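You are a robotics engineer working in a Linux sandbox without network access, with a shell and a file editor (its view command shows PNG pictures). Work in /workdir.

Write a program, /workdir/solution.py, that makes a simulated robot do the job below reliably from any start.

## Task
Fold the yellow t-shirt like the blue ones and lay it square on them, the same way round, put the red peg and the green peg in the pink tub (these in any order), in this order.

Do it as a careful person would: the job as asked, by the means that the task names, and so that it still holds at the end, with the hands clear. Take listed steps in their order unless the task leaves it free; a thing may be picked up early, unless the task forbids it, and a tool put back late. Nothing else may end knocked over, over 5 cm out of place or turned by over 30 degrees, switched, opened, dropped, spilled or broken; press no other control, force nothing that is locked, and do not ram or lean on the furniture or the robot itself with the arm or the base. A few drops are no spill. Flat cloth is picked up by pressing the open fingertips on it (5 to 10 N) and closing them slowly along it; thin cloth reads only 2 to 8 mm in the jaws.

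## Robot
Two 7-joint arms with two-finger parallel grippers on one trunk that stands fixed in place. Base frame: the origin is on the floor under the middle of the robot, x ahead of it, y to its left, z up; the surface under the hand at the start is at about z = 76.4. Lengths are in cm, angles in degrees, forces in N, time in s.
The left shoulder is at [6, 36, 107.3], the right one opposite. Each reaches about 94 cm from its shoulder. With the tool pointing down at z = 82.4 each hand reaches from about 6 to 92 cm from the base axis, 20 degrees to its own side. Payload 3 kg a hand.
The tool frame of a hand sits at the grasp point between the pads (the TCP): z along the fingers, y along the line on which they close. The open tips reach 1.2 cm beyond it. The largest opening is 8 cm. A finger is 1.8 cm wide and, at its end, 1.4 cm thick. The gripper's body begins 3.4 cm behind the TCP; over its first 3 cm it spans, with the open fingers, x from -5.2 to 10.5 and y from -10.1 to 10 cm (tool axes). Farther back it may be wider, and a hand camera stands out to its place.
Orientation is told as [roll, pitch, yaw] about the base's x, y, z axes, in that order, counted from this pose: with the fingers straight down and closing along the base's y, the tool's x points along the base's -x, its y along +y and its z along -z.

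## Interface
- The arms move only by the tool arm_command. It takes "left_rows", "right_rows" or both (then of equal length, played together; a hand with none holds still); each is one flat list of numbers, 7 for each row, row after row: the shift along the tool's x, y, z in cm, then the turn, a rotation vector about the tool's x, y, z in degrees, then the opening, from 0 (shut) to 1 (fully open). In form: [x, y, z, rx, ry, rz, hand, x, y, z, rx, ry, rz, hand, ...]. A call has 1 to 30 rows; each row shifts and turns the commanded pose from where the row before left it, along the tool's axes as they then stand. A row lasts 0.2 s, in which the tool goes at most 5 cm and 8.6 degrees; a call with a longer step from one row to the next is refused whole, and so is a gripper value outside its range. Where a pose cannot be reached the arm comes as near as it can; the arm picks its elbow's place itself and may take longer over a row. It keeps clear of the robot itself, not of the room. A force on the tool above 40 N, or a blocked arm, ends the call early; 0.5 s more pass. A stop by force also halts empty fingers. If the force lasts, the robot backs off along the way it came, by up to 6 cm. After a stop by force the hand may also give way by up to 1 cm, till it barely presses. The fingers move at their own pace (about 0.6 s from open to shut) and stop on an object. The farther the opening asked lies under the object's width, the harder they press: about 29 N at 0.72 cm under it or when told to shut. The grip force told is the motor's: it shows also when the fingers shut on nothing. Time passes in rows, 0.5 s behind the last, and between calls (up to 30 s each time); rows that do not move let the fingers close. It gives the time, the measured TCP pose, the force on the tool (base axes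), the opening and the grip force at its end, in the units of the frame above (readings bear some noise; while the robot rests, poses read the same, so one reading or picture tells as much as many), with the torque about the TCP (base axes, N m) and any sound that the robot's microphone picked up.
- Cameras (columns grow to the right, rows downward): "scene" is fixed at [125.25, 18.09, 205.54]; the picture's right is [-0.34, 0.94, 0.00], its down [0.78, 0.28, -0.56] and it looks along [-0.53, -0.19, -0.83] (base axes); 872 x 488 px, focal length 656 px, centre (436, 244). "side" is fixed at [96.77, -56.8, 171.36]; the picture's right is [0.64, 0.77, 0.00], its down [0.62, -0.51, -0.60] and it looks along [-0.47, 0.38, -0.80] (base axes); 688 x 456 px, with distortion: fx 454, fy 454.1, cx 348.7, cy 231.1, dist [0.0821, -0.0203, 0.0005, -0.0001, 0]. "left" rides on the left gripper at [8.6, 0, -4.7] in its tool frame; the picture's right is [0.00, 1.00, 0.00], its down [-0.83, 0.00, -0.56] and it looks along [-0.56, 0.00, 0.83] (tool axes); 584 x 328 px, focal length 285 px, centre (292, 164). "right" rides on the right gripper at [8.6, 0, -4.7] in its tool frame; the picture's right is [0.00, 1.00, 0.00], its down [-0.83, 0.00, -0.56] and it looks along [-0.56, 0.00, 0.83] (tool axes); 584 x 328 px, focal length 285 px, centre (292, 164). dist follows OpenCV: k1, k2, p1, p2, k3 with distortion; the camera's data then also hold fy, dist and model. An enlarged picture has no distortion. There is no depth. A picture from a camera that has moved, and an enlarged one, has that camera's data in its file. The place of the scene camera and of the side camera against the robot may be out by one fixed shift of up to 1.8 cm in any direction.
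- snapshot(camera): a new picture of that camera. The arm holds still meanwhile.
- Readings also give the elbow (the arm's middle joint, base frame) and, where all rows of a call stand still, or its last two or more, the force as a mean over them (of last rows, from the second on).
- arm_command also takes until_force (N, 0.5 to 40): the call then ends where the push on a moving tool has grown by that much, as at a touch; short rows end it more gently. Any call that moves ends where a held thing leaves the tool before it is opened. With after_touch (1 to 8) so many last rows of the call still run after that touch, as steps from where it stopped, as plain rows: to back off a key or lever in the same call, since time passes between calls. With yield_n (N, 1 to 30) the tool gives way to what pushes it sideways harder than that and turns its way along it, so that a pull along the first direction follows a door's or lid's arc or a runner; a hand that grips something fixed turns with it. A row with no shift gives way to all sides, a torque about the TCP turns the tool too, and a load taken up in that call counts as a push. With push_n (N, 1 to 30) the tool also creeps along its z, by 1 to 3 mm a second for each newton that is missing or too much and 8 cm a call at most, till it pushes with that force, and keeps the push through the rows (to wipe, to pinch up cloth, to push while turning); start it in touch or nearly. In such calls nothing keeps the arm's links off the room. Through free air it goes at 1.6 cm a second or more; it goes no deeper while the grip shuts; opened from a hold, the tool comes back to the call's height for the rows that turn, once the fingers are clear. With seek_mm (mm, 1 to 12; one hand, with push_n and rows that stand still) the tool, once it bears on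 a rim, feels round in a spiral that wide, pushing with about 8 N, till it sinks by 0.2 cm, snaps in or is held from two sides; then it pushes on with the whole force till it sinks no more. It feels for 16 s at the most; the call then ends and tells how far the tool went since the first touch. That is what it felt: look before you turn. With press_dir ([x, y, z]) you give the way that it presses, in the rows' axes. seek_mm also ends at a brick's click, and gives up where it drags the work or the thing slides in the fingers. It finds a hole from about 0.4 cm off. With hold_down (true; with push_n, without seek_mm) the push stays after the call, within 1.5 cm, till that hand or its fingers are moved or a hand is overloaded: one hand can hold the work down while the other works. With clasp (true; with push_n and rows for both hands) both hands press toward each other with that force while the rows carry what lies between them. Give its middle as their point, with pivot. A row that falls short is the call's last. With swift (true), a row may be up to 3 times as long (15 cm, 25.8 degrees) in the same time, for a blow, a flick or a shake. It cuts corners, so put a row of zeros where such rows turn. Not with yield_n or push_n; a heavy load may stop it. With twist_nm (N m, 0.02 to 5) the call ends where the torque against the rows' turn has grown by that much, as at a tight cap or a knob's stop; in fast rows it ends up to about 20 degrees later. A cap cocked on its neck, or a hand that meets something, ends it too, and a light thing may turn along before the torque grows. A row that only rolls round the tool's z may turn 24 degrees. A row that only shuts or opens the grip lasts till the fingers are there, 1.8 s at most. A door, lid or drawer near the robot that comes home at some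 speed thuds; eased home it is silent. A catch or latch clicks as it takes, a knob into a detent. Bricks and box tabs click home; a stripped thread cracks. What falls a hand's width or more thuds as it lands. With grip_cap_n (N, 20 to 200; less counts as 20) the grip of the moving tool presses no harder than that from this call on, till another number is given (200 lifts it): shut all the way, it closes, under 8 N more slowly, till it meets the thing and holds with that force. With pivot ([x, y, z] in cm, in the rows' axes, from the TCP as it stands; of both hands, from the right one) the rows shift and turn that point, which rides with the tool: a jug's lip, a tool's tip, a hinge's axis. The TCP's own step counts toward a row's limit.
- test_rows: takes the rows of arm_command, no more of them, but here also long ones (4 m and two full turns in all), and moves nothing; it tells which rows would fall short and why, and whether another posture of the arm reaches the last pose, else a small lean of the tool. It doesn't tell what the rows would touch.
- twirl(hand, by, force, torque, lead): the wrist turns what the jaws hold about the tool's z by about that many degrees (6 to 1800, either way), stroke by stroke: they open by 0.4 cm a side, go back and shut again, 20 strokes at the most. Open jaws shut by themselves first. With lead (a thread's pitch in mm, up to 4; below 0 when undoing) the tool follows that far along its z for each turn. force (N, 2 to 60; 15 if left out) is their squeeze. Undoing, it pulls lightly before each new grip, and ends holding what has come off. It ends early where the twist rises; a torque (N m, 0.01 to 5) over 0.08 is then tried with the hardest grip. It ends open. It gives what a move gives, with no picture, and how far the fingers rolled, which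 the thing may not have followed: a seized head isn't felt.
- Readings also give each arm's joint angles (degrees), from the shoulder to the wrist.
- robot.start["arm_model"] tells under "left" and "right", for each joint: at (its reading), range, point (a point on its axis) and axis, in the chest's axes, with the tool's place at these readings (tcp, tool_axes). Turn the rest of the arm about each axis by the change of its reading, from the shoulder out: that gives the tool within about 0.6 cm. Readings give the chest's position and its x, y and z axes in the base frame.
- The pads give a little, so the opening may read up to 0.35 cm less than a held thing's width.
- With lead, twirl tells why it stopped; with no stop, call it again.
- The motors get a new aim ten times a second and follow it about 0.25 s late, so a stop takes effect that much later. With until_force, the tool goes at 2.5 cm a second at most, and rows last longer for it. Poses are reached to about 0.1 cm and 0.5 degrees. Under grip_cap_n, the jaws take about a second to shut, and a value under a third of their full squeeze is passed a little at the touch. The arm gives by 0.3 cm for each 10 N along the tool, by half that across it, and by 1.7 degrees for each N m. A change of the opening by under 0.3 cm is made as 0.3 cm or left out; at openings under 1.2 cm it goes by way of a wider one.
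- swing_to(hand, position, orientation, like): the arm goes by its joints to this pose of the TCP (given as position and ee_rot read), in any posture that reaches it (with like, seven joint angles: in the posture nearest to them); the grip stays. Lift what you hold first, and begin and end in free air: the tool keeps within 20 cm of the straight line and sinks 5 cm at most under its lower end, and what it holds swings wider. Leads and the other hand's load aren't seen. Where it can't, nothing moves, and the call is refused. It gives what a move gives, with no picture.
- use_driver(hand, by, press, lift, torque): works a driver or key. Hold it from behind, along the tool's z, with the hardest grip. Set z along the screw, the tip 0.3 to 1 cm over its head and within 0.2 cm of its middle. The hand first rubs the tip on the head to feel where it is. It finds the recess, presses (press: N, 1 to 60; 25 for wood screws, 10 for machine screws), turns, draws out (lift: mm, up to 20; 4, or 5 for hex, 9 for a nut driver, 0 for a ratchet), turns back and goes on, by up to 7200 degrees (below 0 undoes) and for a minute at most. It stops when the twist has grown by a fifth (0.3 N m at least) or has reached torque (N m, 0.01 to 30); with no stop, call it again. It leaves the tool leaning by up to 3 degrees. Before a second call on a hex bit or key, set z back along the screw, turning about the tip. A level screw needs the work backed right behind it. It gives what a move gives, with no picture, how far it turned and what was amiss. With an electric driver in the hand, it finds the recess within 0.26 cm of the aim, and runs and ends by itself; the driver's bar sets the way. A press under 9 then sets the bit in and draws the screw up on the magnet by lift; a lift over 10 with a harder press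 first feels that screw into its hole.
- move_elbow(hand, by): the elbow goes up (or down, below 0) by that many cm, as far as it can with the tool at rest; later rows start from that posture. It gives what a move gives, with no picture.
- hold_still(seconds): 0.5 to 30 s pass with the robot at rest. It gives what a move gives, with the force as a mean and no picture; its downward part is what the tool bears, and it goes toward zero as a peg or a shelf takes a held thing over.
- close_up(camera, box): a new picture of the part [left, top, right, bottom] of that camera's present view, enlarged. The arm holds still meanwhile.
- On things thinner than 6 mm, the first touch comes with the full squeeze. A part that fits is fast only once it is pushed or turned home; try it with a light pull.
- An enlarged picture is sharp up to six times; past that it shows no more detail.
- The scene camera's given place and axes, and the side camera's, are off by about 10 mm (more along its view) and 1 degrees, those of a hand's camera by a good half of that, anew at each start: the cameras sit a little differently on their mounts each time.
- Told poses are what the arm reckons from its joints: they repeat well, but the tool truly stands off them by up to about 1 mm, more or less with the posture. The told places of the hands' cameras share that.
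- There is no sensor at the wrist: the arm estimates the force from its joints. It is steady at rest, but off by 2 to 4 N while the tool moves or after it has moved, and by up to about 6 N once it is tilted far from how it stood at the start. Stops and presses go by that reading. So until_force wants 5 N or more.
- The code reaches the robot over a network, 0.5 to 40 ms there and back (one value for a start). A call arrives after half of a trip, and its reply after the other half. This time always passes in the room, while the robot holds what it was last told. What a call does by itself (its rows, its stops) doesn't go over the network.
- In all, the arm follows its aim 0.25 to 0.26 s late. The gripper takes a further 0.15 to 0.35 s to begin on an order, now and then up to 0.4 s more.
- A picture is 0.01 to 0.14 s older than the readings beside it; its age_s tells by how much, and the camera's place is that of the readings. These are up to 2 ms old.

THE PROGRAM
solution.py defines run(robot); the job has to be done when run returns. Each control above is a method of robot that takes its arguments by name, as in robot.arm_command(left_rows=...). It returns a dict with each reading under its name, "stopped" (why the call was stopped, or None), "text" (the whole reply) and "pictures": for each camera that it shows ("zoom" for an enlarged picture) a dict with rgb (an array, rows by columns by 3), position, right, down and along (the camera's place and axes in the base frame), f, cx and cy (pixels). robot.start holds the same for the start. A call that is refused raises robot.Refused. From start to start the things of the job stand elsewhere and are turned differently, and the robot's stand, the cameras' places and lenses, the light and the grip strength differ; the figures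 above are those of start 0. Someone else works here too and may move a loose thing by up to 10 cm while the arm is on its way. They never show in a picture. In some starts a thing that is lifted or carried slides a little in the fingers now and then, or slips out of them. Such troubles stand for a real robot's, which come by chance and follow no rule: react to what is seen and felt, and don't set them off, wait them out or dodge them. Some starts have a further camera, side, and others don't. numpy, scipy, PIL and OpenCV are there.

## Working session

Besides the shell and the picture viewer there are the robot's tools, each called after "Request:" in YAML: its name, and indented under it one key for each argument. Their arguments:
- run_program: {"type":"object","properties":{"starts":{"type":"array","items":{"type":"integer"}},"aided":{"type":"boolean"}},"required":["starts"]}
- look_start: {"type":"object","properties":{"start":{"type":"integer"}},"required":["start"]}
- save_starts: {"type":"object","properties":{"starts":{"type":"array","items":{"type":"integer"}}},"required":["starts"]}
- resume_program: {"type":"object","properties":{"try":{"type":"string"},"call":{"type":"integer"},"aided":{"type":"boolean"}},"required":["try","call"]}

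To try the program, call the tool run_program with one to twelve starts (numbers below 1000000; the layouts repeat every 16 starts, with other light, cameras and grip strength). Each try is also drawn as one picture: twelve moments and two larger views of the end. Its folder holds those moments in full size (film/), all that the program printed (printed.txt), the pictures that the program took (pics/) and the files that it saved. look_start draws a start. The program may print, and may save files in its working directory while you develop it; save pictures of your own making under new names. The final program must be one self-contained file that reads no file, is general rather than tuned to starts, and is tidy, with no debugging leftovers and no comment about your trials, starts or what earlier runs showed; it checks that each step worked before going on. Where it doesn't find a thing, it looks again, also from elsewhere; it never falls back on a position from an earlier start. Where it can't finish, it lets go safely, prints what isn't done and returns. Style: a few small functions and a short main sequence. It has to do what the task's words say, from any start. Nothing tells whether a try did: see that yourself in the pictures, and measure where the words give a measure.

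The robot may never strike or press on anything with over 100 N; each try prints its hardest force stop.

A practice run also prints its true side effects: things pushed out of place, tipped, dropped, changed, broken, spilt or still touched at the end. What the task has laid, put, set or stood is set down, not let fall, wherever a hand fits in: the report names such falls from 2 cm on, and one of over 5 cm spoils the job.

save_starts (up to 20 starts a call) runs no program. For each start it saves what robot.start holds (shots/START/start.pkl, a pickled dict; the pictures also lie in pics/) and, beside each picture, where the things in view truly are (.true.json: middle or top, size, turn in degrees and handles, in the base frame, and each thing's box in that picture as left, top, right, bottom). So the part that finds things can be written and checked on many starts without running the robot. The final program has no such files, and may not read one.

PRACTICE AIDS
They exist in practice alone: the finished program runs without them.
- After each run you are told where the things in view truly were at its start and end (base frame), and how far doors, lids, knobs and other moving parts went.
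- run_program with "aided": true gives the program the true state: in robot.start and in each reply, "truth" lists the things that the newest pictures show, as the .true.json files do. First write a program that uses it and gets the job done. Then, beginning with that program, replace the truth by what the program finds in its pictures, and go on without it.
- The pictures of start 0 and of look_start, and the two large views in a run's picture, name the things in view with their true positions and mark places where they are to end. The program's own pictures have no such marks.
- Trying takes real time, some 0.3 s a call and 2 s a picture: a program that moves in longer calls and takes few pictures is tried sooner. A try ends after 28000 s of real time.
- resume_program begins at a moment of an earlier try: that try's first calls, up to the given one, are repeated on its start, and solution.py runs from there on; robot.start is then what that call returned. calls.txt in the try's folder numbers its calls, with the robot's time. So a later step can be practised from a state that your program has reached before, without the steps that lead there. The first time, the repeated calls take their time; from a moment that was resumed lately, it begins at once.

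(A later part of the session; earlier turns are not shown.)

View /workdir/v/m.png

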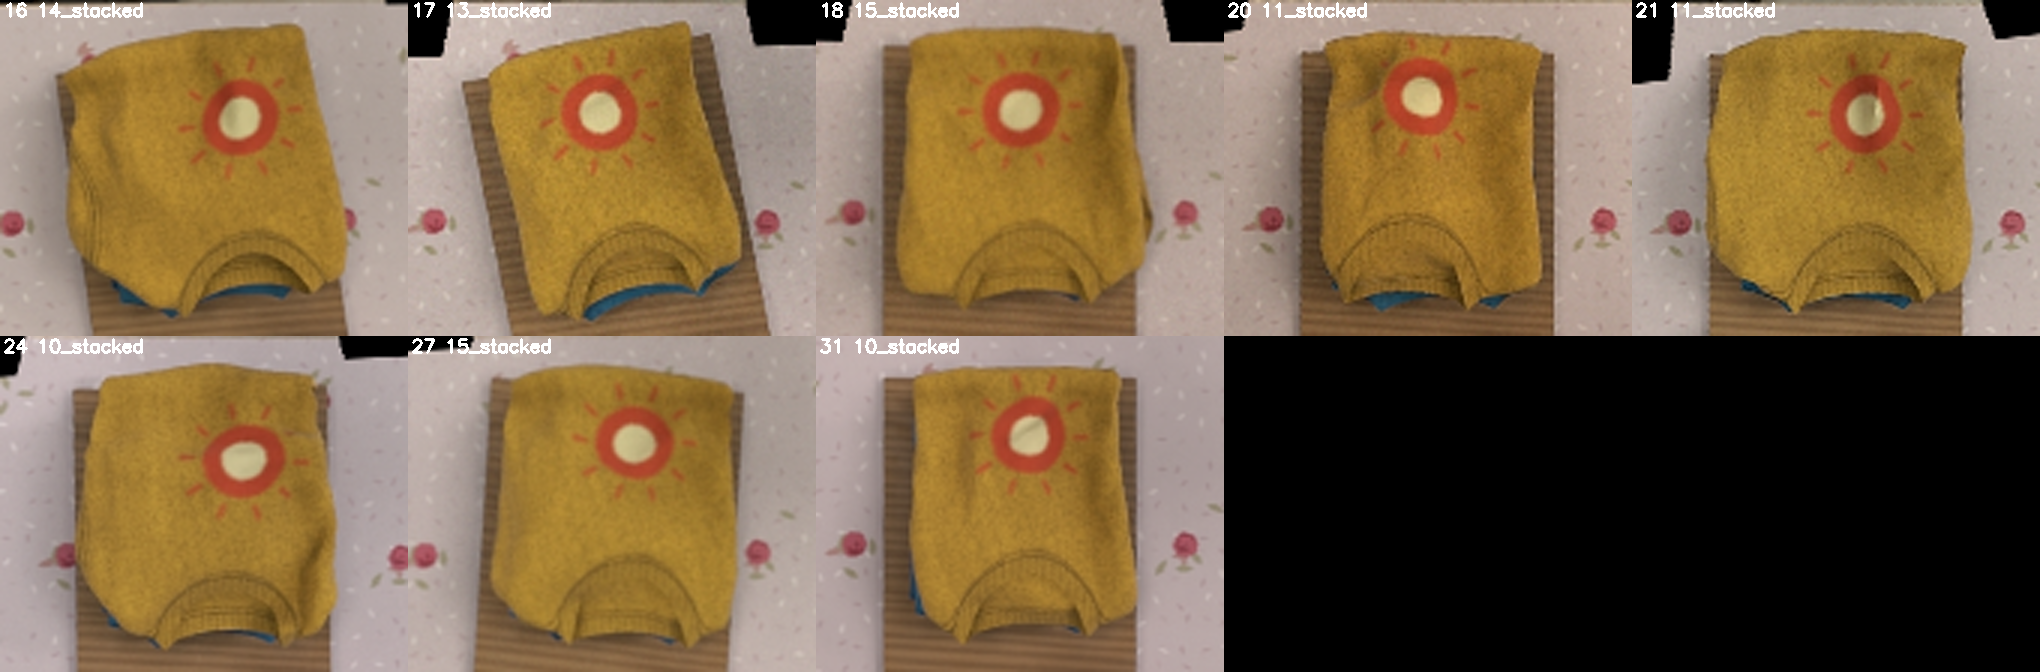

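```bash
cd /workdir && ls && wc -l src/*.py && cat src/a_base.py
```

```text
__pycache__
big.py
build.py
cache
core.py
core_old.py
dev.py
digest.py
exp.py
lib.py
log.txt
mock.py
mont.py
motion.py
pics
queue.json
rep.sh
runs
sheet.py
shots
show.sh
solution.py
src
src_014
src_022
start0
t1.py
t2.py
v
vis.py
x1.py
x2.py
x3.py
  408 src/a_base.py
  102 src/b_room.py
  307 src/c_shirt.py
  122 src/d_pegs.py
  939 total
"""Fold the yellow t-shirt onto the blue pile, then put the two pegs into the pink tub.

Lengths are in cm, angles in degrees, heights above the table. A pose is
[x, y, z, yaw, lean x, lean y]; the lean is the way the fingers point off the vertical.
A leg maps hands to poses and may also give the "grip" (cm) and the "step" (cm a row).
"""
import re
from itertools import combinations, islice, product

import cv2
import numpy as np
from numpy.linalg import norm
from scipy import ndimage
from scipy.optimize import least_squares
from scipy.spatial.transform import Rotation
import sys; sys.path.insert(0, "/workdir"); import dev  # dev

HANDS = ("left", "right")
SIDE = {"left": 1, "right": -1}
SHOULDER = {hand: np.array([6.0, 36.0 * SIDE[hand], 107.3]) for hand in HANDS}
CAMERA = np.array([8.6, 0, -4.7])
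TABLE = 76.4
TIP = 1.2
PILE_HEIGHT = 5.0
TUB_RIM, TUB_FLOOR = 4.9, 1.2
PEGS = {"red peg": (2, 13, 0.42), "green peg": (128, 32, 0.24)}
BODY = np.array([(x, y, -3.4) for x in np.linspace(-5.2, 10.5, 12) for y in np.linspace(-10.1, 10.1, 15)
                 if x < 5.2 or abs(y) < 5] + [(7 * np.cos(a), 7 * np.sin(a), -13) for a in np.arange(0, 6.2, 0.4)])

CELL = 0.25
ORIGIN = np.array([10.0, -110.0])
GRID = ORIGIN + CELL * np.stack(np.mgrid[:380, :800], -1)
LOOKOUTS = ((55, -20), (55, 35), (50, -65), (72, -30), (72, 30))


class Trouble(Exception):
    """A step did not work out."""


# ---------------------------------------------------------------- geometry

def unit(v):
    return np.asarray(v, float) / (norm(v) + 1e-9)


def heading(v):
    return np.degrees(np.arctan2(v[1], v[0]))


def toward(angle):
    return np.array([np.cos(np.radians(angle)), np.sin(np.radians(angle))])


def wrap(angle, period=360):
    return (angle + period / 2) % period - period / 2


def pose(xy, height, yaw, lean=(0, 0)):
    return np.array([xy[0], xy[1], TABLE + height, yaw, *lean], float)


def raised(p, height):
    return pose(p, height, p[3], p[4:])


def tilt(lean):
    return Rotation.from_rotvec([lean[1], -lean[0], 0], degrees=True).as_matrix()


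def axes(p):
    return tilt(p[4:]) @ Rotation.from_euler("z", p[3], degrees=True).as_matrix() @ np.diag([-1.0, 1.0, -1.0])


def drawn_back(p, rise):
    """The pose moved back along the fingers until it is so much higher."""
    fingers = axes(p)[:, 2]
    return p + [*(fingers * rise / fingers[2]), 0, 0, 0]


def bearing(hand, xy):
    return heading(xy[:2] - SHOULDER[hand][:2])


def mid_yaw(hand, xy):
    """The yaw at which the wrist is in the middle of its range."""
    return bearing(hand, xy) - 45 * SIDE[hand]


def easy_yaw(hand, xy, yaw):
    return mid_yaw(hand, xy) + wrap(yaw - mid_yaw(hand, xy))


def by_distance(xy):
    return sorted(HANDS, key=lambda hand: norm(xy[:2] - SHOULDER[hand][:2]))


def stretch(hand, p):
    """Distance from the shoulder to the wrist."""
    fingers = axes(p)[:, 2]
    flange = p[:3] - SHOULDER[hand] - 21 * fingers
    return norm(flange - 8.8 * unit(flange - (flange @ fingers) * fingers))


def eased(hand, p, level_jaws=False):
    """The pose turned and leant just so far that the arm is neither twisted, stretched nor cramped."""
    twist = p[3] - mid_yaw(hand, p)
    p = p - [0, 0, 0, np.sign(twist) * np.clip(abs(twist) - 150, 0, 30), 0, 0]
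    out = toward(bearing(hand, p))
    if level_jaws:
        out = toward(p[3]) * np.sign(toward(p[3]) @ out)
    out = out if stretch(hand, p) > 45 else -out
    for lean in range(0, 19 if level_jaws else 61, 2):
        leant = p + [0, 0, 0, 0, *(lean * out)]
        if 21 < stretch(hand, leant) < 69:
            break
    return leant


def parked(hand):
    return pose((36, 50 * SIDE[hand]), 36, -70 * SIDE[hand])


def view_pose(hand, xy, height, turn=0, lean=29):
    """The pose that puts the hand's camera over xy; at the usual lean it looks straight down."""
    yaw = np.clip((turn - 180) * SIDE[hand], mid_yaw(hand, xy) - 135, mid_yaw(hand, xy) + 135)
    p = pose(xy, height, yaw, -lean * toward(yaw))
    p[:3] -= axes(p) @ CAMERA
    return p


# ---------------------------------------------------------------- arms

def flat(rows):
    return {hand + "_rows": np.ravel(hand_rows).tolist() for hand, hand_rows in rows.items()}


class Arms:
    """Moves the hands through legs and takes pictures with their cameras."""

    def __init__(self, robot):
        self.robot, self.state = robot, robot.start
        self.grip = {hand: 8.0 for hand in HANDS}
        self.mount = {hand: np.zeros(6) for hand in HANDS}

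    def opening(self, hand):
        return self.state[hand + "_opening"]

    def pose(self, hand):
        turn = Rotation.from_euler("xyz", self.state[hand + "_ee_rot"], degrees=True).as_matrix()
        lean = -unit(turn[:2, 2]) * np.degrees(np.arccos(min(1, turn[2, 2])))
        position = np.array(self.state[hand + "_position"])
        wrist = bearing(hand, position) + SIDE[hand] * self.state[hand + "_joint angles"][6]
        return np.array([*position, wrist + wrap(heading((tilt(lean).T @ turn)[:, 0]) - wrist), *lean])

    def waypoints(self, legs, coarse=False):
        """The legs cut into pieces of one command row each."""
        now, points = {hand: self.pose(hand) for hand in HANDS if any(hand in leg for leg in legs)}, []
        for leg in legs:
            way = {hand: leg.get(hand, now[hand]) - now[hand] for hand in now}
            step, turn = (400, 90) if coarse else (leg.get("step", 4.8), 7.8)
            count = 1 + int(max(max(norm(d[:3]) / step, norm(d[3:]) / turn) for d in way.values()))
            for _ in range(count):
                now = {hand: now[hand] + way[hand] / count for hand in now}
                points.append({**leg, **now})
        return points

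    def rows(self, points):
        rows = {hand: [] for hand in HANDS if hand in points[0]}
        for hand in rows:
            a, grip = self.pose(hand), self.grip[hand]
            for point in points:
                b, grip = point[hand], point.get("grip", grip)
                twist = Rotation.from_matrix(axes(a).T @ axes(b)).as_rotvec(degrees=True)
                rows[hand].append([*(axes(a).T @ (b - a)[:3]), *twist, grip / 8])
                a = b
        return rows

    def reaches(self, legs):
        try:
            return "short" not in self.robot.test_rows(**flat(self.rows(self.waypoints(legs, coarse=True))))["text"]
        except self.robot.Refused:
            return False

    def send(self, rows, **options):
        """Play the rows; tells whether they ran without a stop."""
        self.state = self.robot.arm_command(**flat(rows), **options)
        self.grip.update({hand: 8 * rows[hand][-1][-1] for hand in rows})
        return not self.state["stopped"]

    def move(self, legs):
        """Go through the legs, passing over a few rows that fall short; tells whether the hands arrived."""
        points, shortfalls = self.waypoints(legs), 0
        goal = points[-1]
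        while points and shortfalls < 6 and self.send(self.rows(points[:30])):
            short = re.search(r"out of reach\D*(\d+)", self.state["text"])
            shortfalls += bool(short)
            points = self.waypoints(points[int(short[1]) if short else 30:])
        return all(norm((self.pose(hand) - goal[hand])[:3]) < 2 for hand in HANDS if hand in goal)

    def follow(self, legs):
        if not self.move(legs):
            raise Trouble(self.state["stopped"] or "a pose was out of reach")

    def touch(self, hand, goal):
        """Go slowly toward the goal until the hand meets something, then ease off."""
        if not self.send(self.rows(self.waypoints([{hand: goal, "step": 0.3}])), until_force=5):
            self.move([{hand: drawn_back(self.pose(hand), 0.35)}])

    def jaws(self, hands, opening):
        self.send({hand: [[0] * 6 + [opening / 8]] for hand in hands})

    def release(self, hands, opening):
        """Open the jaws and draw them back along the fingers."""
        self.jaws(hands, opening)
        self.move([{**{hand: eased(hand, drawn_back(self.pose(hand), 7)) for hand in hands}, "step": 2.5}])

    def rise(self):
        return {hand: raised(self.pose(hand), max(16, self.pose(hand)[2] - TABLE)) for hand in HANDS}

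    def picture(self, hand):
        """A new picture of the hand's camera, with the open fingers blacked out."""
        picture = corrected(self.robot.snapshot(camera=hand)["pictures"][hand], self.mount[hand])
        rgb, p = np.maximum(picture["rgb"], 1), self.pose(hand)
        for side in (1, -1):
            finger = np.array(list(product((-1.5, 1.7), (3.3 * side, 6.6 * side), (-2, 1.8))))
            outline = cv2.convexHull(project(picture, p[:3] + finger @ axes(p).T).astype(np.int32))
            cv2.fillConvexPoly(rgb, outline, (0, 0, 0))
        return {**picture, "rgb": rgb}

    def look(self, xy, height):
        xy = np.clip(xy, (42, -75), (84, 70))
        hand, other = by_distance(xy)
        self.move([self.rise(), {hand: view_pose(hand, xy, height), other: parked(other), "grip": 8}])
        return self.picture(hand)


# ---------------------------------------------------------------- pictures

def lifted(xy, height):
    return np.insert(np.asarray(xy, float), 2, TABLE + height, axis=-1)


def project(picture, points):
    rays = points - picture["position"]
    scale = picture["f"] / np.maximum(rays @ picture["along"], 1e-3)
    return np.stack([picture["cx"] + scale * (rays @ picture["right"]),
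                     picture["cy"] + scale * (rays @ picture["down"])], -1)


def on_table(picture, pixels):
    slopes = (pixels - (picture["cx"], picture["cy"])) / picture["f"]
    rays = picture["along"] + slopes @ np.array([picture["right"], picture["down"]])
    return picture["position"] + rays * (TABLE - picture["position"][2]) / rays[:, 2:]


def plan_view(picture, height):
    """The picture drawn on GRID at that height; black where nothing is seen."""
    pixels = project(picture, lifted(GRID, height)).astype(np.float32) - 0.5
    return cv2.remap(picture["rgb"], pixels[..., 0], pixels[..., 1], cv2.INTER_LINEAR)


def hsv(rgb):
    smooth = cv2.GaussianBlur(rgb, (0, 0), 0.8).astype(np.float32) / 255
    return np.moveaxis(cv2.cvtColor(smooth, cv2.COLOR_RGB2HSV), -1, 0)


def morph(mask, operation, radius):
    size = 2 * round(radius / CELL) + 1
    disc = cv2.getStructuringElement(cv2.MORPH_ELLIPSE, (size, size))
    return cv2.morphologyEx(mask.astype(np.uint8), operation, disc) > 0


def blobs(mask, least):
    """The connected parts of at least so many square cm, largest first."""
    _, labels, stats, _ = cv2.connectedComponentsWithStats(mask.astype(np.uint8))
    order = 1 + np.argsort(-stats[1:, 4])
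    return [labels == label for label in order if stats[label, 4] * CELL ** 2 >= least]


def largest(mask, least):
    parts = blobs(morph(mask, cv2.MORPH_OPEN, CELL), least)
    return ndimage.binary_fill_holes(parts[0]) if parts else np.zeros_like(mask)


def convex(mask):
    hull = cv2.convexHull(cv2.findNonZero(mask.astype(np.uint8)))
    return cv2.fillConvexPoly(np.zeros(mask.shape, np.uint8), hull, 1) > 0


def coloured(rgb, hue, spread, saturation):
    h, s, v = hsv(rgb)
    return (abs(wrap(h - hue)) < spread) & (s > saturation) & (v > 0.08)


def yellow(rgb):
    h, s, v = hsv(rgb)
    return largest((h > 31) & (h < 58) & (s * h / 60 / (1.001 - s) > 0.85) & (v > 0.1), 40)


def blue(rgb):
    return largest(coloured(rgb, 196, 16, 0.33), 120)


def pink(rgb):
    return largest(coloured(rgb, 334, 15, 0.6), 25)


def peg(rgb, name, near):
    """The peg-shaped patch of this peg's colour that lies nearest to a place."""
    mask = coloured(rgb, *PEGS[name]) & ~morph(pink(rgb), cv2.MORPH_DILATE, 0.5) & (norm(GRID - near, axis=-1) < 25)
    parts = blobs(morph(mask, cv2.MORPH_CLOSE, 0.5), 3)
    parts = [part for part in parts if 4.5 < rectangle(part)[2] < 7.8 and rectangle(part)[3] < 3.4]
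    return min(parts, key=lambda part: norm(centre(part) - near), default=np.zeros_like(mask))


def centre(mask):
    return GRID[mask].mean(0)


def rectangle(mask):
    """Middle, heading of the long side, length and width of the tightest rectangle."""
    middle, sides, angle = cv2.minAreaRect(GRID[mask].astype(np.float32))
    return np.array(middle), wrap(angle + 90 * (sides[1] > sides[0]), 180), max(sides) + CELL, min(sides) + CELL


def depth(mask):
    """Distance from the mask's edge, positive inside."""
    inside = mask.astype(np.uint8)
    cells = cv2.distanceTransform(inside, cv2.DIST_L2, 5) - cv2.distanceTransform(1 - inside, cv2.DIST_L2, 5)
    return CELL * (cells - 0.5 * np.sign(cells))


def sample(field, points):
    cells = (np.atleast_2d(points)[:, :2] - ORIGIN) / CELL
    return ndimage.map_coordinates(field, cells.T, order=1, mode="nearest")


def find(arms, name, detect, guess, distance=58, height=0.3):
    """Plan view and mask of a thing seen whole and from nearly above; searches if it is not at the guess."""
    for spot, camera_height in [(guess, distance), (guess, 50)] + [(spot, 58) for spot in LOOKOUTS]:
        for _ in range(3):
            rgb = plan_view(arms.look(spot, camera_height), height)
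            mask = detect(rgb)
            if not mask.any():
                break
            whole = rgb[morph(mask, cv2.MORPH_DILATE, 0.75)].any(axis=1).all()
            if whole and camera_height == distance and norm(centre(mask) - spot) < distance / 3:
                return rgb, mask
            dev.show("cut", rgb, mask)  # dev
            spot, camera_height = centre(mask), distance
    raise Trouble(f"the {name} was not found")


# ---------------------------------------------------------------- camera mounts

def corrected(picture, mount):
    """The picture with its camera shifted and turned by the error of its mount."""
    told = np.column_stack([picture["right"], picture["down"], picture["along"]])
    right, down, along = (told @ Rotation.from_rotvec(mount[3:], degrees=True).as_matrix()).T
    return {**picture, "position": picture["position"] + told @ mount[:3], "right": right, "down": down, "along": along}


def table_pattern(picture):
    rgb = plan_view(picture, 0)
    grey = np.log(rgb[..., 1].astype(np.float32) + 8)
    _, s, v = hsv(rgb)
    bare = morph((s < 0.33) & (v > 0.25), cv2.MORPH_CLOSE, 2) & rgb.any(axis=2)
    return cv2.GaussianBlur(grey, (0, 0), 1) - cv2.GaussianBlur(grey, (0, 0), 5), morph(bare, cv2.MORPH_ERODE, 3)


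def ties(first, second):
    """Pixels in two pictures that show the same spots of the table."""
    (a, bare_a), (b, bare_b), spots = table_pattern(first), table_pattern(second), []
    corners = cv2.goodFeaturesToTrack(a, 70, 0.003, 12, mask=(bare_a & bare_b).astype(np.uint8))
    for c, r in [] if corners is None else corners[:, 0].astype(int):
        window = b[r - 21:r + 22, c - 21:c + 22]
        if window.shape == (43, 43):
            fit = cv2.matchTemplate(window, a[r - 9:r + 10, c - 9:c + 10], cv2.TM_CCOEFF_NORMED)
            _, score, _, best = cv2.minMaxLoc(cv2.resize(fit, None, fx=5, fy=5, interpolation=cv2.INTER_CUBIC))
            if score > 0.7:
                spots.append((GRID[r, c], GRID[r, c] + CELL * ((np.array(best[::-1]) - 2) / 5 - 12)))
    spots = lifted(np.reshape(spots, (-1, 2, 2)), 0)
    return project(first, spots[:, 0]), project(second, spots[:, 1])


def mount_error(pictures):
    """The mount error that makes the table's pattern agree in all the pictures."""
    pairs = [(a, b, *ties(a, b)) for a, b in combinations(pictures, 2)]

    def misfit(mount):
        errors = [project(corrected(b, mount), on_table(corrected(a, mount), here)) - there for a, b, here, there in pairs]
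        return np.append(0.5 * mount, np.vstack(errors))

    rough = least_squares(misfit, np.zeros(6), loss="soft_l1", f_scale=0.6).x
    dev.log("calib", rough.round(2).tolist(), len(misfit(rough)) // 2, np.median(abs(misfit(rough))))  # dev
    return least_squares(misfit, rough, loss="cauchy", f_scale=0.6).x


def calibrate(arms, spots):
    """Look at a bare spot of the table with each hand from four sides, and note the mount errors."""
    pictures = {hand: [] for hand in spots}
    for height, turn, lean in ((60, 0, 29), (32, 20, 30), (26, 70, 4), (32, 130, 30)):
        back = height * np.tan(np.radians(29 - lean))
        arms.follow([{hand: view_pose(hand, spot - back * toward((turn - 180) * SIDE[hand]), height, turn, lean)
                      for hand, spot in spots.items()}])
        for hand in spots:
            pictures[hand].append(arms.picture(hand))
    arms.mount.update({hand: mount_error(pictures[hand]) for hand in spots})
```

```bash
cd /workdir && cat src/b_room.py
```

```text
# ---------------------------------------------------------------- the table

class Room:
    """What stands on the table, and the free lane beside the board in which the shirt is handled."""

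    def __init__(self):
        self.heights, self.pegs, self.held = {}, {}, []
        self.near = self.lane = self.left = self.tub = self.pile = None
        self.last_peg = 25

    def note(self, name, mask, height, margin=0.5):
        self.heights[name] = height * morph(mask, cv2.MORPH_DILATE, margin).astype(np.float32)

    def height(self, points, but=()):
        return np.max([sample(field, points) for name, field in self.heights.items() if name not in but], axis=0)

    def clearance(self, p, but=()):
        """How far the gripper's body is above what lies under it."""
        points = p[:3] + BODY @ axes(p).T
        return np.min(points[:, 2] - TABLE - self.height(points, but))

    def bare(self, xy, radius):
        return self.height([xy + radius * toward(angle) for angle in range(0, 360, 20)]).max() < 0.1

    def allows(self, hand, path):
        """Whether the path suits the arm's range and keeps the gripper off the things on the table."""
        bad = [(k, round(p[3] - mid_yaw(hand, p)), round(stretch(hand, p)), round(float(self.clearance(p)), 1), p[:2].round().tolist()) for k, p in enumerate(path) if abs(p[3] - mid_yaw(hand, p)) > 155 or not 18.5 < stretch(hand, p) < 71.5 or self.clearance(p) < 0.5]; dev.why += [(hand[0], *bad[0])] if bad else []  # dev
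        return (all(abs(p[3] - mid_yaw(hand, p)) < 155 and 18.5 < stretch(hand, p) < 71.5 for p in path)
                and all(self.clearance(p) > 0.5 for a, b in zip(path, path[1:]) for p in np.linspace(a, b, 6)))


def large_things(rgb):
    """Masks of all that is large and darker or more colourful than the tablecloth, except the shirt."""
    h, s, v = hsv(rgb)
    seen = morph(rgb.any(axis=2), cv2.MORPH_ERODE, 0.5)
    shirt = morph(yellow(rgb) & (h > 34), cv2.MORPH_DILATE, 1)
    other = ((s > 0.38) | (v < 0.5 * np.median(v[seen]))) & seen & ~shirt
    return blobs(morph(morph(other, cv2.MORPH_CLOSE, 0.5), cv2.MORPH_OPEN, 2.5), 30)


def survey(arms, room):
    """Find the pile, calibrate the hand cameras and map the table."""
    _, pile = find(arms, "blue pile", blue, (52, 20), height=PILE_HEIGHT)
    room.pile = centre(pile)
    calibrate(arms, {"left": room.pile + (6, 30), "right": room.pile + (6, -42)})
    room.note("pile", pile, PILE_HEIGHT + 0.3)
    tall, board = np.zeros_like(pile), pile.copy()
    for shift in ((10, -8), (24, -52)):
        picture = arms.look(room.pile + shift, 58)
        rgb = plan_view(picture, 0.8)
        for part in large_things(rgb):
            ahead, aside = centre(part) - room.pile
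            if -5 < ahead < 30 and abs(aside) < 15:
                board |= part
            elif ahead > 5 and aside < -60:
                tall |= (GRID[..., 0] > GRID[part][:, 0].min()) & (GRID[..., 1] < GRID[part][:, 1].max())
        for name in PEGS:
            mask = peg(rgb, name, room.pile + (20, -5))
            if name not in room.pegs and mask.any():
                room.pegs[name] = centre(mask)
                room.note(name, mask, 2.4)
        if room.tub is None and pink(rgb).any():
            room.tub = centre(pink(rgb))
            room.note("tub", pink(plan_view(picture, TUB_RIM)), TUB_RIM)
        dev.show("survey", rgb, tall | board, whole=True)  # dev
    room.note("board", convex(board), 0.8)
    room.note("tall", tall, 22, 1.5)
    room.near = GRID[board][:, 0].min() - 3
    room.left = GRID[board][:, 1].min()
    right = GRID[tall][:, 1].max(initial=-200)
    room.lane = min(max(room.left - np.clip(27 + room.left / 5, 24.5, 28), right + 31.5), room.left - 24.5)
    dev.log("room", room.pile, room.near, room.left, right, room.lane, list(room.heights))  # dev


def route(hand, spot, onward=(), hover=1):
    """A path down to the spot from above, and on through further poses."""
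    return [eased(hand, drawn_back(spot, 11)), drawn_back(spot, hover), spot] + [eased(hand, p) for p in onward]


def legs_of(paths):
    return [dict(zip(paths, poses)) for poses in zip(*paths.values())]


def choose(arms, room, options):
    """For each hand the first of its optional paths that is clear and in reach, or None; idle hands park."""
    fitting = [list(islice((path for path in paths if room.allows(hand, path)), 4)) for hand, paths in options.items()]
    for ranks in sorted(product(*(range(len(paths)) for paths in fitting)), key=sum):
        paths = {hand: fits[rank] for hand, fits, rank in zip(options, fitting, ranks)}
        first, *others = legs_of(paths)
        if arms.reaches([arms.rise(), {**{hand: parked(hand) for hand in HANDS}, **first}, *others]):
            dev.log("   plan", ranks, [(h[0], p[2].round().tolist(), p[-1].round().tolist()) for h, p in paths.items()]); dev.why.clear()  # dev
            return paths
    dev.log("   no plan", list(map(len, fitting)), [list(dict.fromkeys(str(w) for w in dev.why if w[0] == h[0]))[:3] for h, f in zip(options, fitting) if not f]); dev.why.clear()  # dev
    return None


def approach(arms, paths, gap):
    """Bring the open fingers to just over the spots of the paths."""
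    above, over = legs_of(paths)[:2]
    arms.follow([arms.rise(), {**{hand: parked(hand) for hand in HANDS}, **above, "grip": gap}, over])
```

```bash
cd /workdir && cat src/c_shirt.py
```

```text
# ---------------------------------------------------------------- the shirt's shape
# Shirt coordinates are (across from the middle, down from the neck). A lie is
# (x, y, heading of the collar, side), where side tells which half counts as positive across.

HALF = np.array([(0, 1.6), (2.7, 1.3), (5.2, 0.1), (14.1, 4), (25.1, 9.7), (20.3, 17.9), (16.1, 17.2), (16, 42.7), (0, 42.7)])
OUTLINE = np.vstack([HALF, HALF[-2:0:-1] * (-1, 1)])
RIM = np.vstack([np.linspace(a, b, int(norm(b - a)), endpoint=False) for a, b in zip(OUTLINE, np.roll(OUTLINE, -1, 0))])
PRINT = (0, 16)
SIDE_FOLD = 8.7
CROSS_FOLD = 22.3


def shirt_axes(lie):
    return np.array([lie[3] * toward(lie[2] + 90), -toward(lie[2])])


def placed(points, lie):
    return lie[:2] + np.asarray(points, float) @ shirt_axes(lie)


def local(points, lie):
    return (points - lie[:2]) @ shirt_axes(lie).T


def side_kernel(side, step, reach):
    """Weights that reward cloth just inside, and bare table just outside, the outline of one side."""
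    down, across = step * np.mgrid[-reach:reach + 1, -reach:reach + 1]
    shape = np.zeros(down.shape, np.uint8)
    cv2.fillPoly(shape, [np.round(((OUTLINE - (0, 20)) / step + reach) * 16).astype(np.int32)], 1, shift=4)
    inside = step * (ndimage.distance_transform_edt(shape) - ndimage.distance_transform_edt(1 - shape))
    weights = np.select([inside > 2.5, inside > 0, inside > -2.5], [0.15, 1, -1]) * (down < 14) * (side * across < 6)
    return (weights / np.where(weights > 0, weights[weights > 0].sum(), -weights[weights < 0].sum())).astype(np.float32)


def match_side(mask, side):
    """Score and lie of the best fit of collar, shoulder, sleeve and seam of one side."""
    corner = np.maximum(np.argwhere(mask).min(0) - 40, 0)
    end = np.argwhere(mask).max(0) + 40
    small = mask[corner[0]:end[0]:2, corner[1]:end[1]:2].astype(np.float32)
    kernel, fits = side_kernel(side, 2 * CELL, 64), []
    for angle in range(0, 360, 4):
        turned = cv2.warpAffine(kernel, cv2.getRotationMatrix2D((64, 64), angle + 180, 1), kernel.shape)
        _, score, _, best = cv2.minMaxLoc(cv2.filter2D(small, -1, turned, borderType=cv2.BORDER_CONSTANT))
        neck = ORIGIN + CELL * (corner + 2 * np.array(best[::-1])) + 20 * toward(angle)
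        fits.append((score, *neck, angle))
    score, *start = max(fits)
    field, rim = depth(mask), RIM[RIM[:, 0] > -5]
    best = least_squares(lambda s: sample(field, placed(rim, np.append(s, side))), start, loss="cauchy", f_scale=0.7, diff_step=1e-4)
    return score, np.append(best.x, side)


class Shirt:
    """One look at the shirt."""

    def __init__(self, arms, guess, distance=58, height=0.3):
        self.rgb, self.mask = find(arms, "yellow t-shirt", yellow, guess, distance, height)
        self.field, self.centre = depth(self.mask), centre(self.mask)

    def sides(self):
        """Scores and lies of both sides, the better first; the side nearer the robot is favoured."""
        fits = [match_side(self.mask, side) for side in (1, -1)]
        dev.log("   sides", [(round(s, 2), lie.round(1).tolist(), round(float(self.misfit(lie)), 1), self.shows_print(lie)) for s, lie in fits])  # dev
        return sorted(fits, key=lambda fit: 0.04 * shirt_axes(fit[1])[0, 0] - fit[0])

    def misfit(self, lie):
        """How far neck, shoulder, seam and hem of this side are from lying flat."""
        rim = RIM[(RIM[:, 0] > -4) & (RIM[:, 0] < 16.4) & ((RIM[:, 1] < 6) | (RIM[:, 1] > 22))]
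        return np.sort(abs(sample(self.field, placed(rim, lie))))[-4]

    def print_offset(self, lie):
        """How far the print on the chest is from its place, across and down; far off if it does not show."""
        red = coloured(self.rgb, 8, 14, 0.5) & self.mask
        return local(centre(red), lie) - PRINT if red.sum() * CELL ** 2 > 2 else np.full(2, 99.0)

    def shows_print(self, lie):
        return norm(self.print_offset(lie)) < 6

    def edges(self, lie, downs):
        """The left and the right edge, as distances across, at so many cm down from the neck."""
        across, down = local(GRID[self.mask], lie).T
        return np.array([(across[row].max(initial=-99), across[row].min(initial=99)) for row in (abs(down - d) < 1 for d in downs)])

    def strip_lie(self, collar):
        """The lie of the shirt as a long strip whose collar points roughly that way."""
        points = GRID[self.mask] - self.centre
        collar += wrap(heading(np.linalg.eigh(points.T @ points)[1][:, 1]) - collar, 180)
        return np.array([*(self.centre + (points @ toward(collar)).max() * toward(collar)), collar, 1])

    def tips(self):
        hull = cv2.convexHull(GRID[self.mask].astype(np.float32))
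        return cv2.approxPolyDP(hull, 1.5, True)[:, 0].astype(float)

    def pinch_point(self, target, yaw):
        """The point nearest the target at which both fingertips come down on cloth."""
        points, jaw = GRID[self.mask][::2], 2.2 * toward(yaw + 90)
        room = np.min([sample(self.field, points + jaw), sample(self.field, points - jaw), sample(self.field, points) - 1.3], axis=0)
        return points[np.argmin(norm(points - target, axis=1) + 3 * np.maximum(0, 0.4 - room))]


# ---------------------------------------------------------------- handling cloth

def pinch(arms, spots, bite, drift):
    """Press the open fingertips on the cloth and close them slowly along it, drifting aside meanwhile."""
    for closing in (7, 11):
        rows = {}
        for hand, p in spots.items():
            slide = axes(p).T @ np.append(drift, 0) / closing
            rows[hand] = [[0, 0, 0, 0, 0, 0, bite / 8]] * 10
            rows[hand] += [[*slide[:2], 0.02, 0, 0, 0, gap / 8] for gap in np.linspace(bite, 0, closing + 1)[1:]]
        if not arms.send(rows, push_n=8):
            arms.jaws(spots, 0)
        spots = {hand: p for hand, p in spots.items() if not 0.1 <= arms.opening(hand) < 2.5}
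        if not spots:
            return
        dev.log("   PINCH MISSED", list(spots))  # dev
        bite += 1
        over = {hand: drawn_back(p, 1.5) for hand, p in spots.items()}
        arms.follow([over, {**over, "grip": bite}])
    raise Trouble("a pinch took no cloth")


def move_cloth(arms, room, choices, steps, bite=3.4, drift=(0, 0)):
    """Pinch the cloth, carry it along the first workable choice of paths and let go; gives those paths, or None."""
    paths = next(filter(None, (choose(arms, room, options) for options in choices)), None)
    if paths:
        approach(arms, paths, bite)
        spots, *onward = legs_of(paths)[2:]
        pinch(arms, spots, bite, drift)
        if dev.P.get("watch"): onward, steps = dev.watch(arms, onward, steps)  # dev
        arms.follow([{**leg, "step": step} for leg, step in zip(onward, steps)])
        dev.scene(arms)  # dev
        arms.release(paths, 3.2)
    return paths


def trail(arms, room, shirt, tip):
    """Lift the shirt by one tip until it hangs free and lay it out across the lane."""
    end = np.array([max(room.near + 13, 39), room.left - 10])
    heap = np.clip(900 / (shirt.mask.sum() * CELL ** 2) - 1, 0, 1.5)

    def paths(hand):
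        for turn, end_yaw in product((0, 180, 45, -45, 90, -90), (90, -90)):
            yaw = easy_yaw(hand, tip, heading(shirt.centre - tip) + turn)
            point = shirt.pinch_point(tip, yaw)
            spot = eased(hand, pose(point, room.height(point)[0] + heap + 1.5, yaw), True)
            yield route(hand, spot, [raised(spot, 30), pose(end - (0, 53), 53, end_yaw), pose(end, 3.5, end_yaw)])

    if not move_cloth(arms, room, ({hand: paths(hand)} for hand in ("right", "left")), (4.8, 4.8, 4.8)):
        raise Trouble("the t-shirt is out of reach")


def hang(arms, room, points, span, profile, places, lift=14, bite=3.4, skews=(0,), aparts=((0, 0), (-8, -8), (10, 10))):
    """Pinch the shirt at a left and a right point and take it, hanging between the hands, through the profile.

    The profile lists (ahead, slant, height, stretch, step) from a place, which is the middle and the heading of the held line.
    The hands may lean apart, by one angle for the pinch and by another in the air.
    Gives the points at which the shirt was let go, or None if no place is in reach.
    """
    held = heading(points[0] - points[1])

    def paths(hand, middle, line):
        point = points[HANDS.index(hand)]
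        first = [*np.mean(points, axis=0), 0, lift, norm(points[0] - points[1]), 0]
        rest = [[*(middle + ahead * toward(line - 90)), wrap(line - held) + slant, height, span + stretch, 1]
                for ahead, slant, height, stretch, _ in profile]
        stations = [*np.linspace(first, rest[0], 5), *rest[1:]]
        for skew, flip, (apart, in_air) in product(skews, (0, 180) if span > 25 else (0,), aparts):
            yaw = easy_yaw(hand, point, held + 180 * (hand == "left") + flip + skew)
            spot = eased(hand, pose(point, 1.5, yaw, apart * (1 - flip / 90) * toward(yaw)), True)
            onward = []
            for x, y, turn, height, width, share in stations:
                out = SIDE[hand] * toward(held + turn)
                onward.append(pose((x, y) + out * width / 2, height, yaw + turn - skew * share, -in_air * out))
            yield route(hand, spot, onward)

    choices = ({hand: paths(hand, *place) for hand in HANDS} for place in places)
    done = move_cloth(arms, room, choices, [4.8] * 4 + [step for *_, step in profile], bite)
    return done and [path[-1][:2] for path in done.values()]


def lay_out(arms, room, points, drop, span):
    """Hold the shirt taut by two points and lay it down moving away from the robot; tells whether it could."""
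    T = dev.P.get("T", 2.5)  # dev
    profile = [(3 - drop, 0, drop + 3, T, 4.8), (-10 - drop, 0, drop + 2, T, 2.5), (5 - drop, 0, drop - 7, T, 3), (-3, 0, 4, T, 3.5), (0, 0, 2.6, 0.7, 2)]
    places = [(np.array([min(max(room.near, 26) + drop + ahead, 72 + ahead), room.lane + shift]), line)
              for ahead, line, shift in product((7, 3), (90, 102, 78, 114, 66), (0, -2.5, -5))]
    places = [(middle, line) for middle, line in places if room.bare(middle + span / 2 * toward(line), 4.5)]
    ends = hang(arms, room, sorted(points, key=lambda point: -point[1]), span, profile, places, skews=(0, 25, -25, 50, -50))
    room.held = ends or room.held
    return bool(ends)


def hold_tips(arms, room, shirt, least):
    """Spread the shirt by the two tips farthest apart, other than those it was last held by."""
    for a, b in sorted(combinations(shirt.tips(), 2), key=lambda pair: -norm(pair[0] - pair[1]))[:6]:
        if norm(a - b) > least and not all(any(norm(tip - old) < 9 for old in room.held) for tip in (a, b)):
            points = [shirt.pinch_point(tip, heading(a - b)) for tip in (a, b)]
            dev.show("tips", shirt.rgb, shirt.mask, pts=points)  # dev
            if lay_out(arms, room, points, 30, norm(points[0] - points[1]) - 1):
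                return True
    return False


def hold_side(arms, room, shirt, lie):
    """Spread the shirt by a shoulder and the hem corner of the same side."""
    corner = min(shirt.tips(), key=lambda tip: norm(local(tip, lie) - (18, 46)))
    for shoulder in ((12, 5), (9, 3.8), (5.5, 2.8)):
        points = [shirt.pinch_point(target, lie[2]) for target in (placed(shoulder, lie), corner)]
        dev.show("side", shirt.rgb, shirt.mask, [placed(OUTLINE, lie)], points)  # dev
        if lay_out(arms, room, points, 25.5 + shoulder[0], max(norm(points[0] - points[1]), 30)):
            return True
    return False


def lane_middle(room):
    return np.array([max(room.near, 26) + 23, room.lane])


def spread(arms, room, guess):
    """Work the shirt until it lies face up, collar to the left, with its near side flat; gives that look and lie."""
    trails = 0
    for _ in range(14):
        if dev.late(): break  # dev
        shirt, guess = Shirt(arms, guess), lane_middle(room)
        if abs(shirt.centre[1] - room.lane) > 22:
            tip = min(shirt.tips(), key=lambda tip: abs(tip[1] - room.lane))
        else:
            score, lie = shirt.sides()[0]
            wrong_way = score > 0.72 and lie[3] < 0
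            if score > 0.6 and lie[3] > 0 and shirt.misfit(lie) < 2.2 and shirt.shows_print(lie) and shirt_axes(lie)[0, 0] < 0:
                return shirt, lie
            if not wrong_way and (score > 0.72 and hold_side(arms, room, shirt, lie) or hold_tips(arms, room, shirt, 44 if trails < 2 else 36)):
                trails = 0
                continue
            tip = placed(HALF[4], lie) if wrong_way else max(shirt.tips(), key=lambda tip: -tip[1] if trails else norm(tip - shirt.centre))
        dev.show("trail", shirt.rgb, shirt.mask, pts=[tip])  # dev
        trail(arms, room, shirt, tip)
        room.held, trails = [], trails + 1
    raise Trouble("the t-shirt would not lie flat")


# ---------------------------------------------------------------- folding

def fold_sides(arms, room, shirt, lie):
    """Hang the shirt from one fold line, lay its lower side down and the body back over it; gives place and heading."""
    T, S, X, K = dev.P.get("T", 2.5), dev.P.get("S", 2.4), dev.P.get("X", 8.7), dev.P.get("K", 4.5)  # dev
    points = placed([(X, 4.2), (X, 40.3)], lie)
    dev.show("first", shirt.rgb, shirt.mask, [placed(OUTLINE, lie)], points)  # dev
    profile = [(S, -K, 38.5, T, 4.8), (S - 6, -K, 37.5, T, 2), (S + 17, -K, 19.5, T, 2.5), (7, 0, 6.5, T, 2), (1, 0, 3.4, T, 1.5), (0, 0, 2.6, 0.7, 1.5)]
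    places = [(lane_middle(room) + (ahead, shift) - SIDE_FOLD * toward(line - 90), line)
              for line, ahead, shift in product((60, 72, 84), (0, 4, -4), (0, 2, -3))]
    ends = hang(arms, room, points, norm(points[0] - points[1]), profile, places, bite=4.5)
    if not ends:
        raise Trouble("the side folds are out of reach")
    collar = heading(ends[0] - ends[1])
    return np.mean(ends, axis=0) + SIDE_FOLD * toward(collar - 90), collar


def fold_onto_pile(arms, room, guess, collar):
    """Lift the strip by its middle, so that it hangs doubled, and lay it on the pile collar first; gives its lie there."""
    _, pile = find(arms, "blue pile", blue, room.pile, 45, PILE_HEIGHT)
    room.pile, facing, _, _ = rectangle(pile)
    facing = wrap(facing, 90)
    shirt = Shirt(arms, guess)
    lie = shirt.strip_lie(collar)
    edges = shirt.edges(lie, (5, 13, CROSS_FOLD, 31, 39))
    B, I = dev.P.get('B', 5.5), dev.P.get('I', 2.3)  # dev
    points = placed([(across, CROSS_FOLD) for across in edges[2] + (-I, I)], lie)
    dev.log("   strip", lie, edges.T.round(1).tolist(), "print", shirt.print_offset(lie), "len", rectangle(shirt.mask)[2], "pile", rectangle(pile))  # dev
    dev.show("strip", shirt.rgb, shirt.mask, pts=points)  # dev
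    if dev.P.get("stop"): return  # dev
    dev.P["watch"] = dev.P.get("watch2")  # dev
    if abs(abs(edges) - SIDE_FOLD).max() > 3 or not shirt.shows_print(lie):
        raise Trouble("the side folds came out crooked")
    top = PILE_HEIGHT + CROSS_FOLD
    profile = [(CROSS_FOLD - 4, 0, top + 2, 0.8, 3), (CROSS_FOLD, 0, top, 0.8, 0.8), (2.5, 0, PILE_HEIGHT + 4.2, 0.8, 2), (0, 0, PILE_HEIGHT + 3, 0.3, 1)]
    place = (room.pile - (CROSS_FOLD / 2 - 1.5) * toward(facing), facing + 90)
    if not hang(arms, room, points, norm(points[0] - points[1]), profile, [place], lift=top + 2, bite=B, aparts=((14, 22), (19, 24), (19, 30))):
        raise Trouble("the pile is out of reach")
    return np.array([*(room.pile + CROSS_FOLD / 2 * toward(facing)), facing, 1])


def check_stack(arms, room, lie):
    shirt = Shirt(arms, room.pile, 45, PILE_HEIGHT + 1)
    edges, down = shirt.edges(lie, range(4, 21, 2)), local(GRID[shirt.mask], lie)[:, 1]
    dev.log("   stacked", edges.T.round(1).tolist(), "down", down.min().round(1), down.max().round(1), "print", shirt.print_offset(lie))  # dev
    dev.show("stacked", shirt.rgb, shirt.mask)  # dev
    dev.zoom(arms, "pile", [*room.pile, 82], half=18)  # dev
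    if abs(edges - (9.4, -9.4)).max() > 3 or not shirt.shows_print(lie):
        raise Trouble("the t-shirt does not lie neatly on the pile")
    room.note("pile", shirt.mask, PILE_HEIGHT + 3)


def fold_shirt(arms, room):
    guess = lane_middle(room) - (0, 35)
    for attempt in range(3):
        try:
            strip = fold_sides(arms, room, *spread(arms, room, guess))
            return check_stack(arms, room, fold_onto_pile(arms, room, *strip))
        except Trouble as trouble:
            dev.log("TROUBLE", trouble)  # dev
            let_go(arms, room)
            guess, room.held = lane_middle(room), []
            if dev.late(): break  # dev
    raise Trouble("the t-shirt would not fold neatly onto the pile")
```

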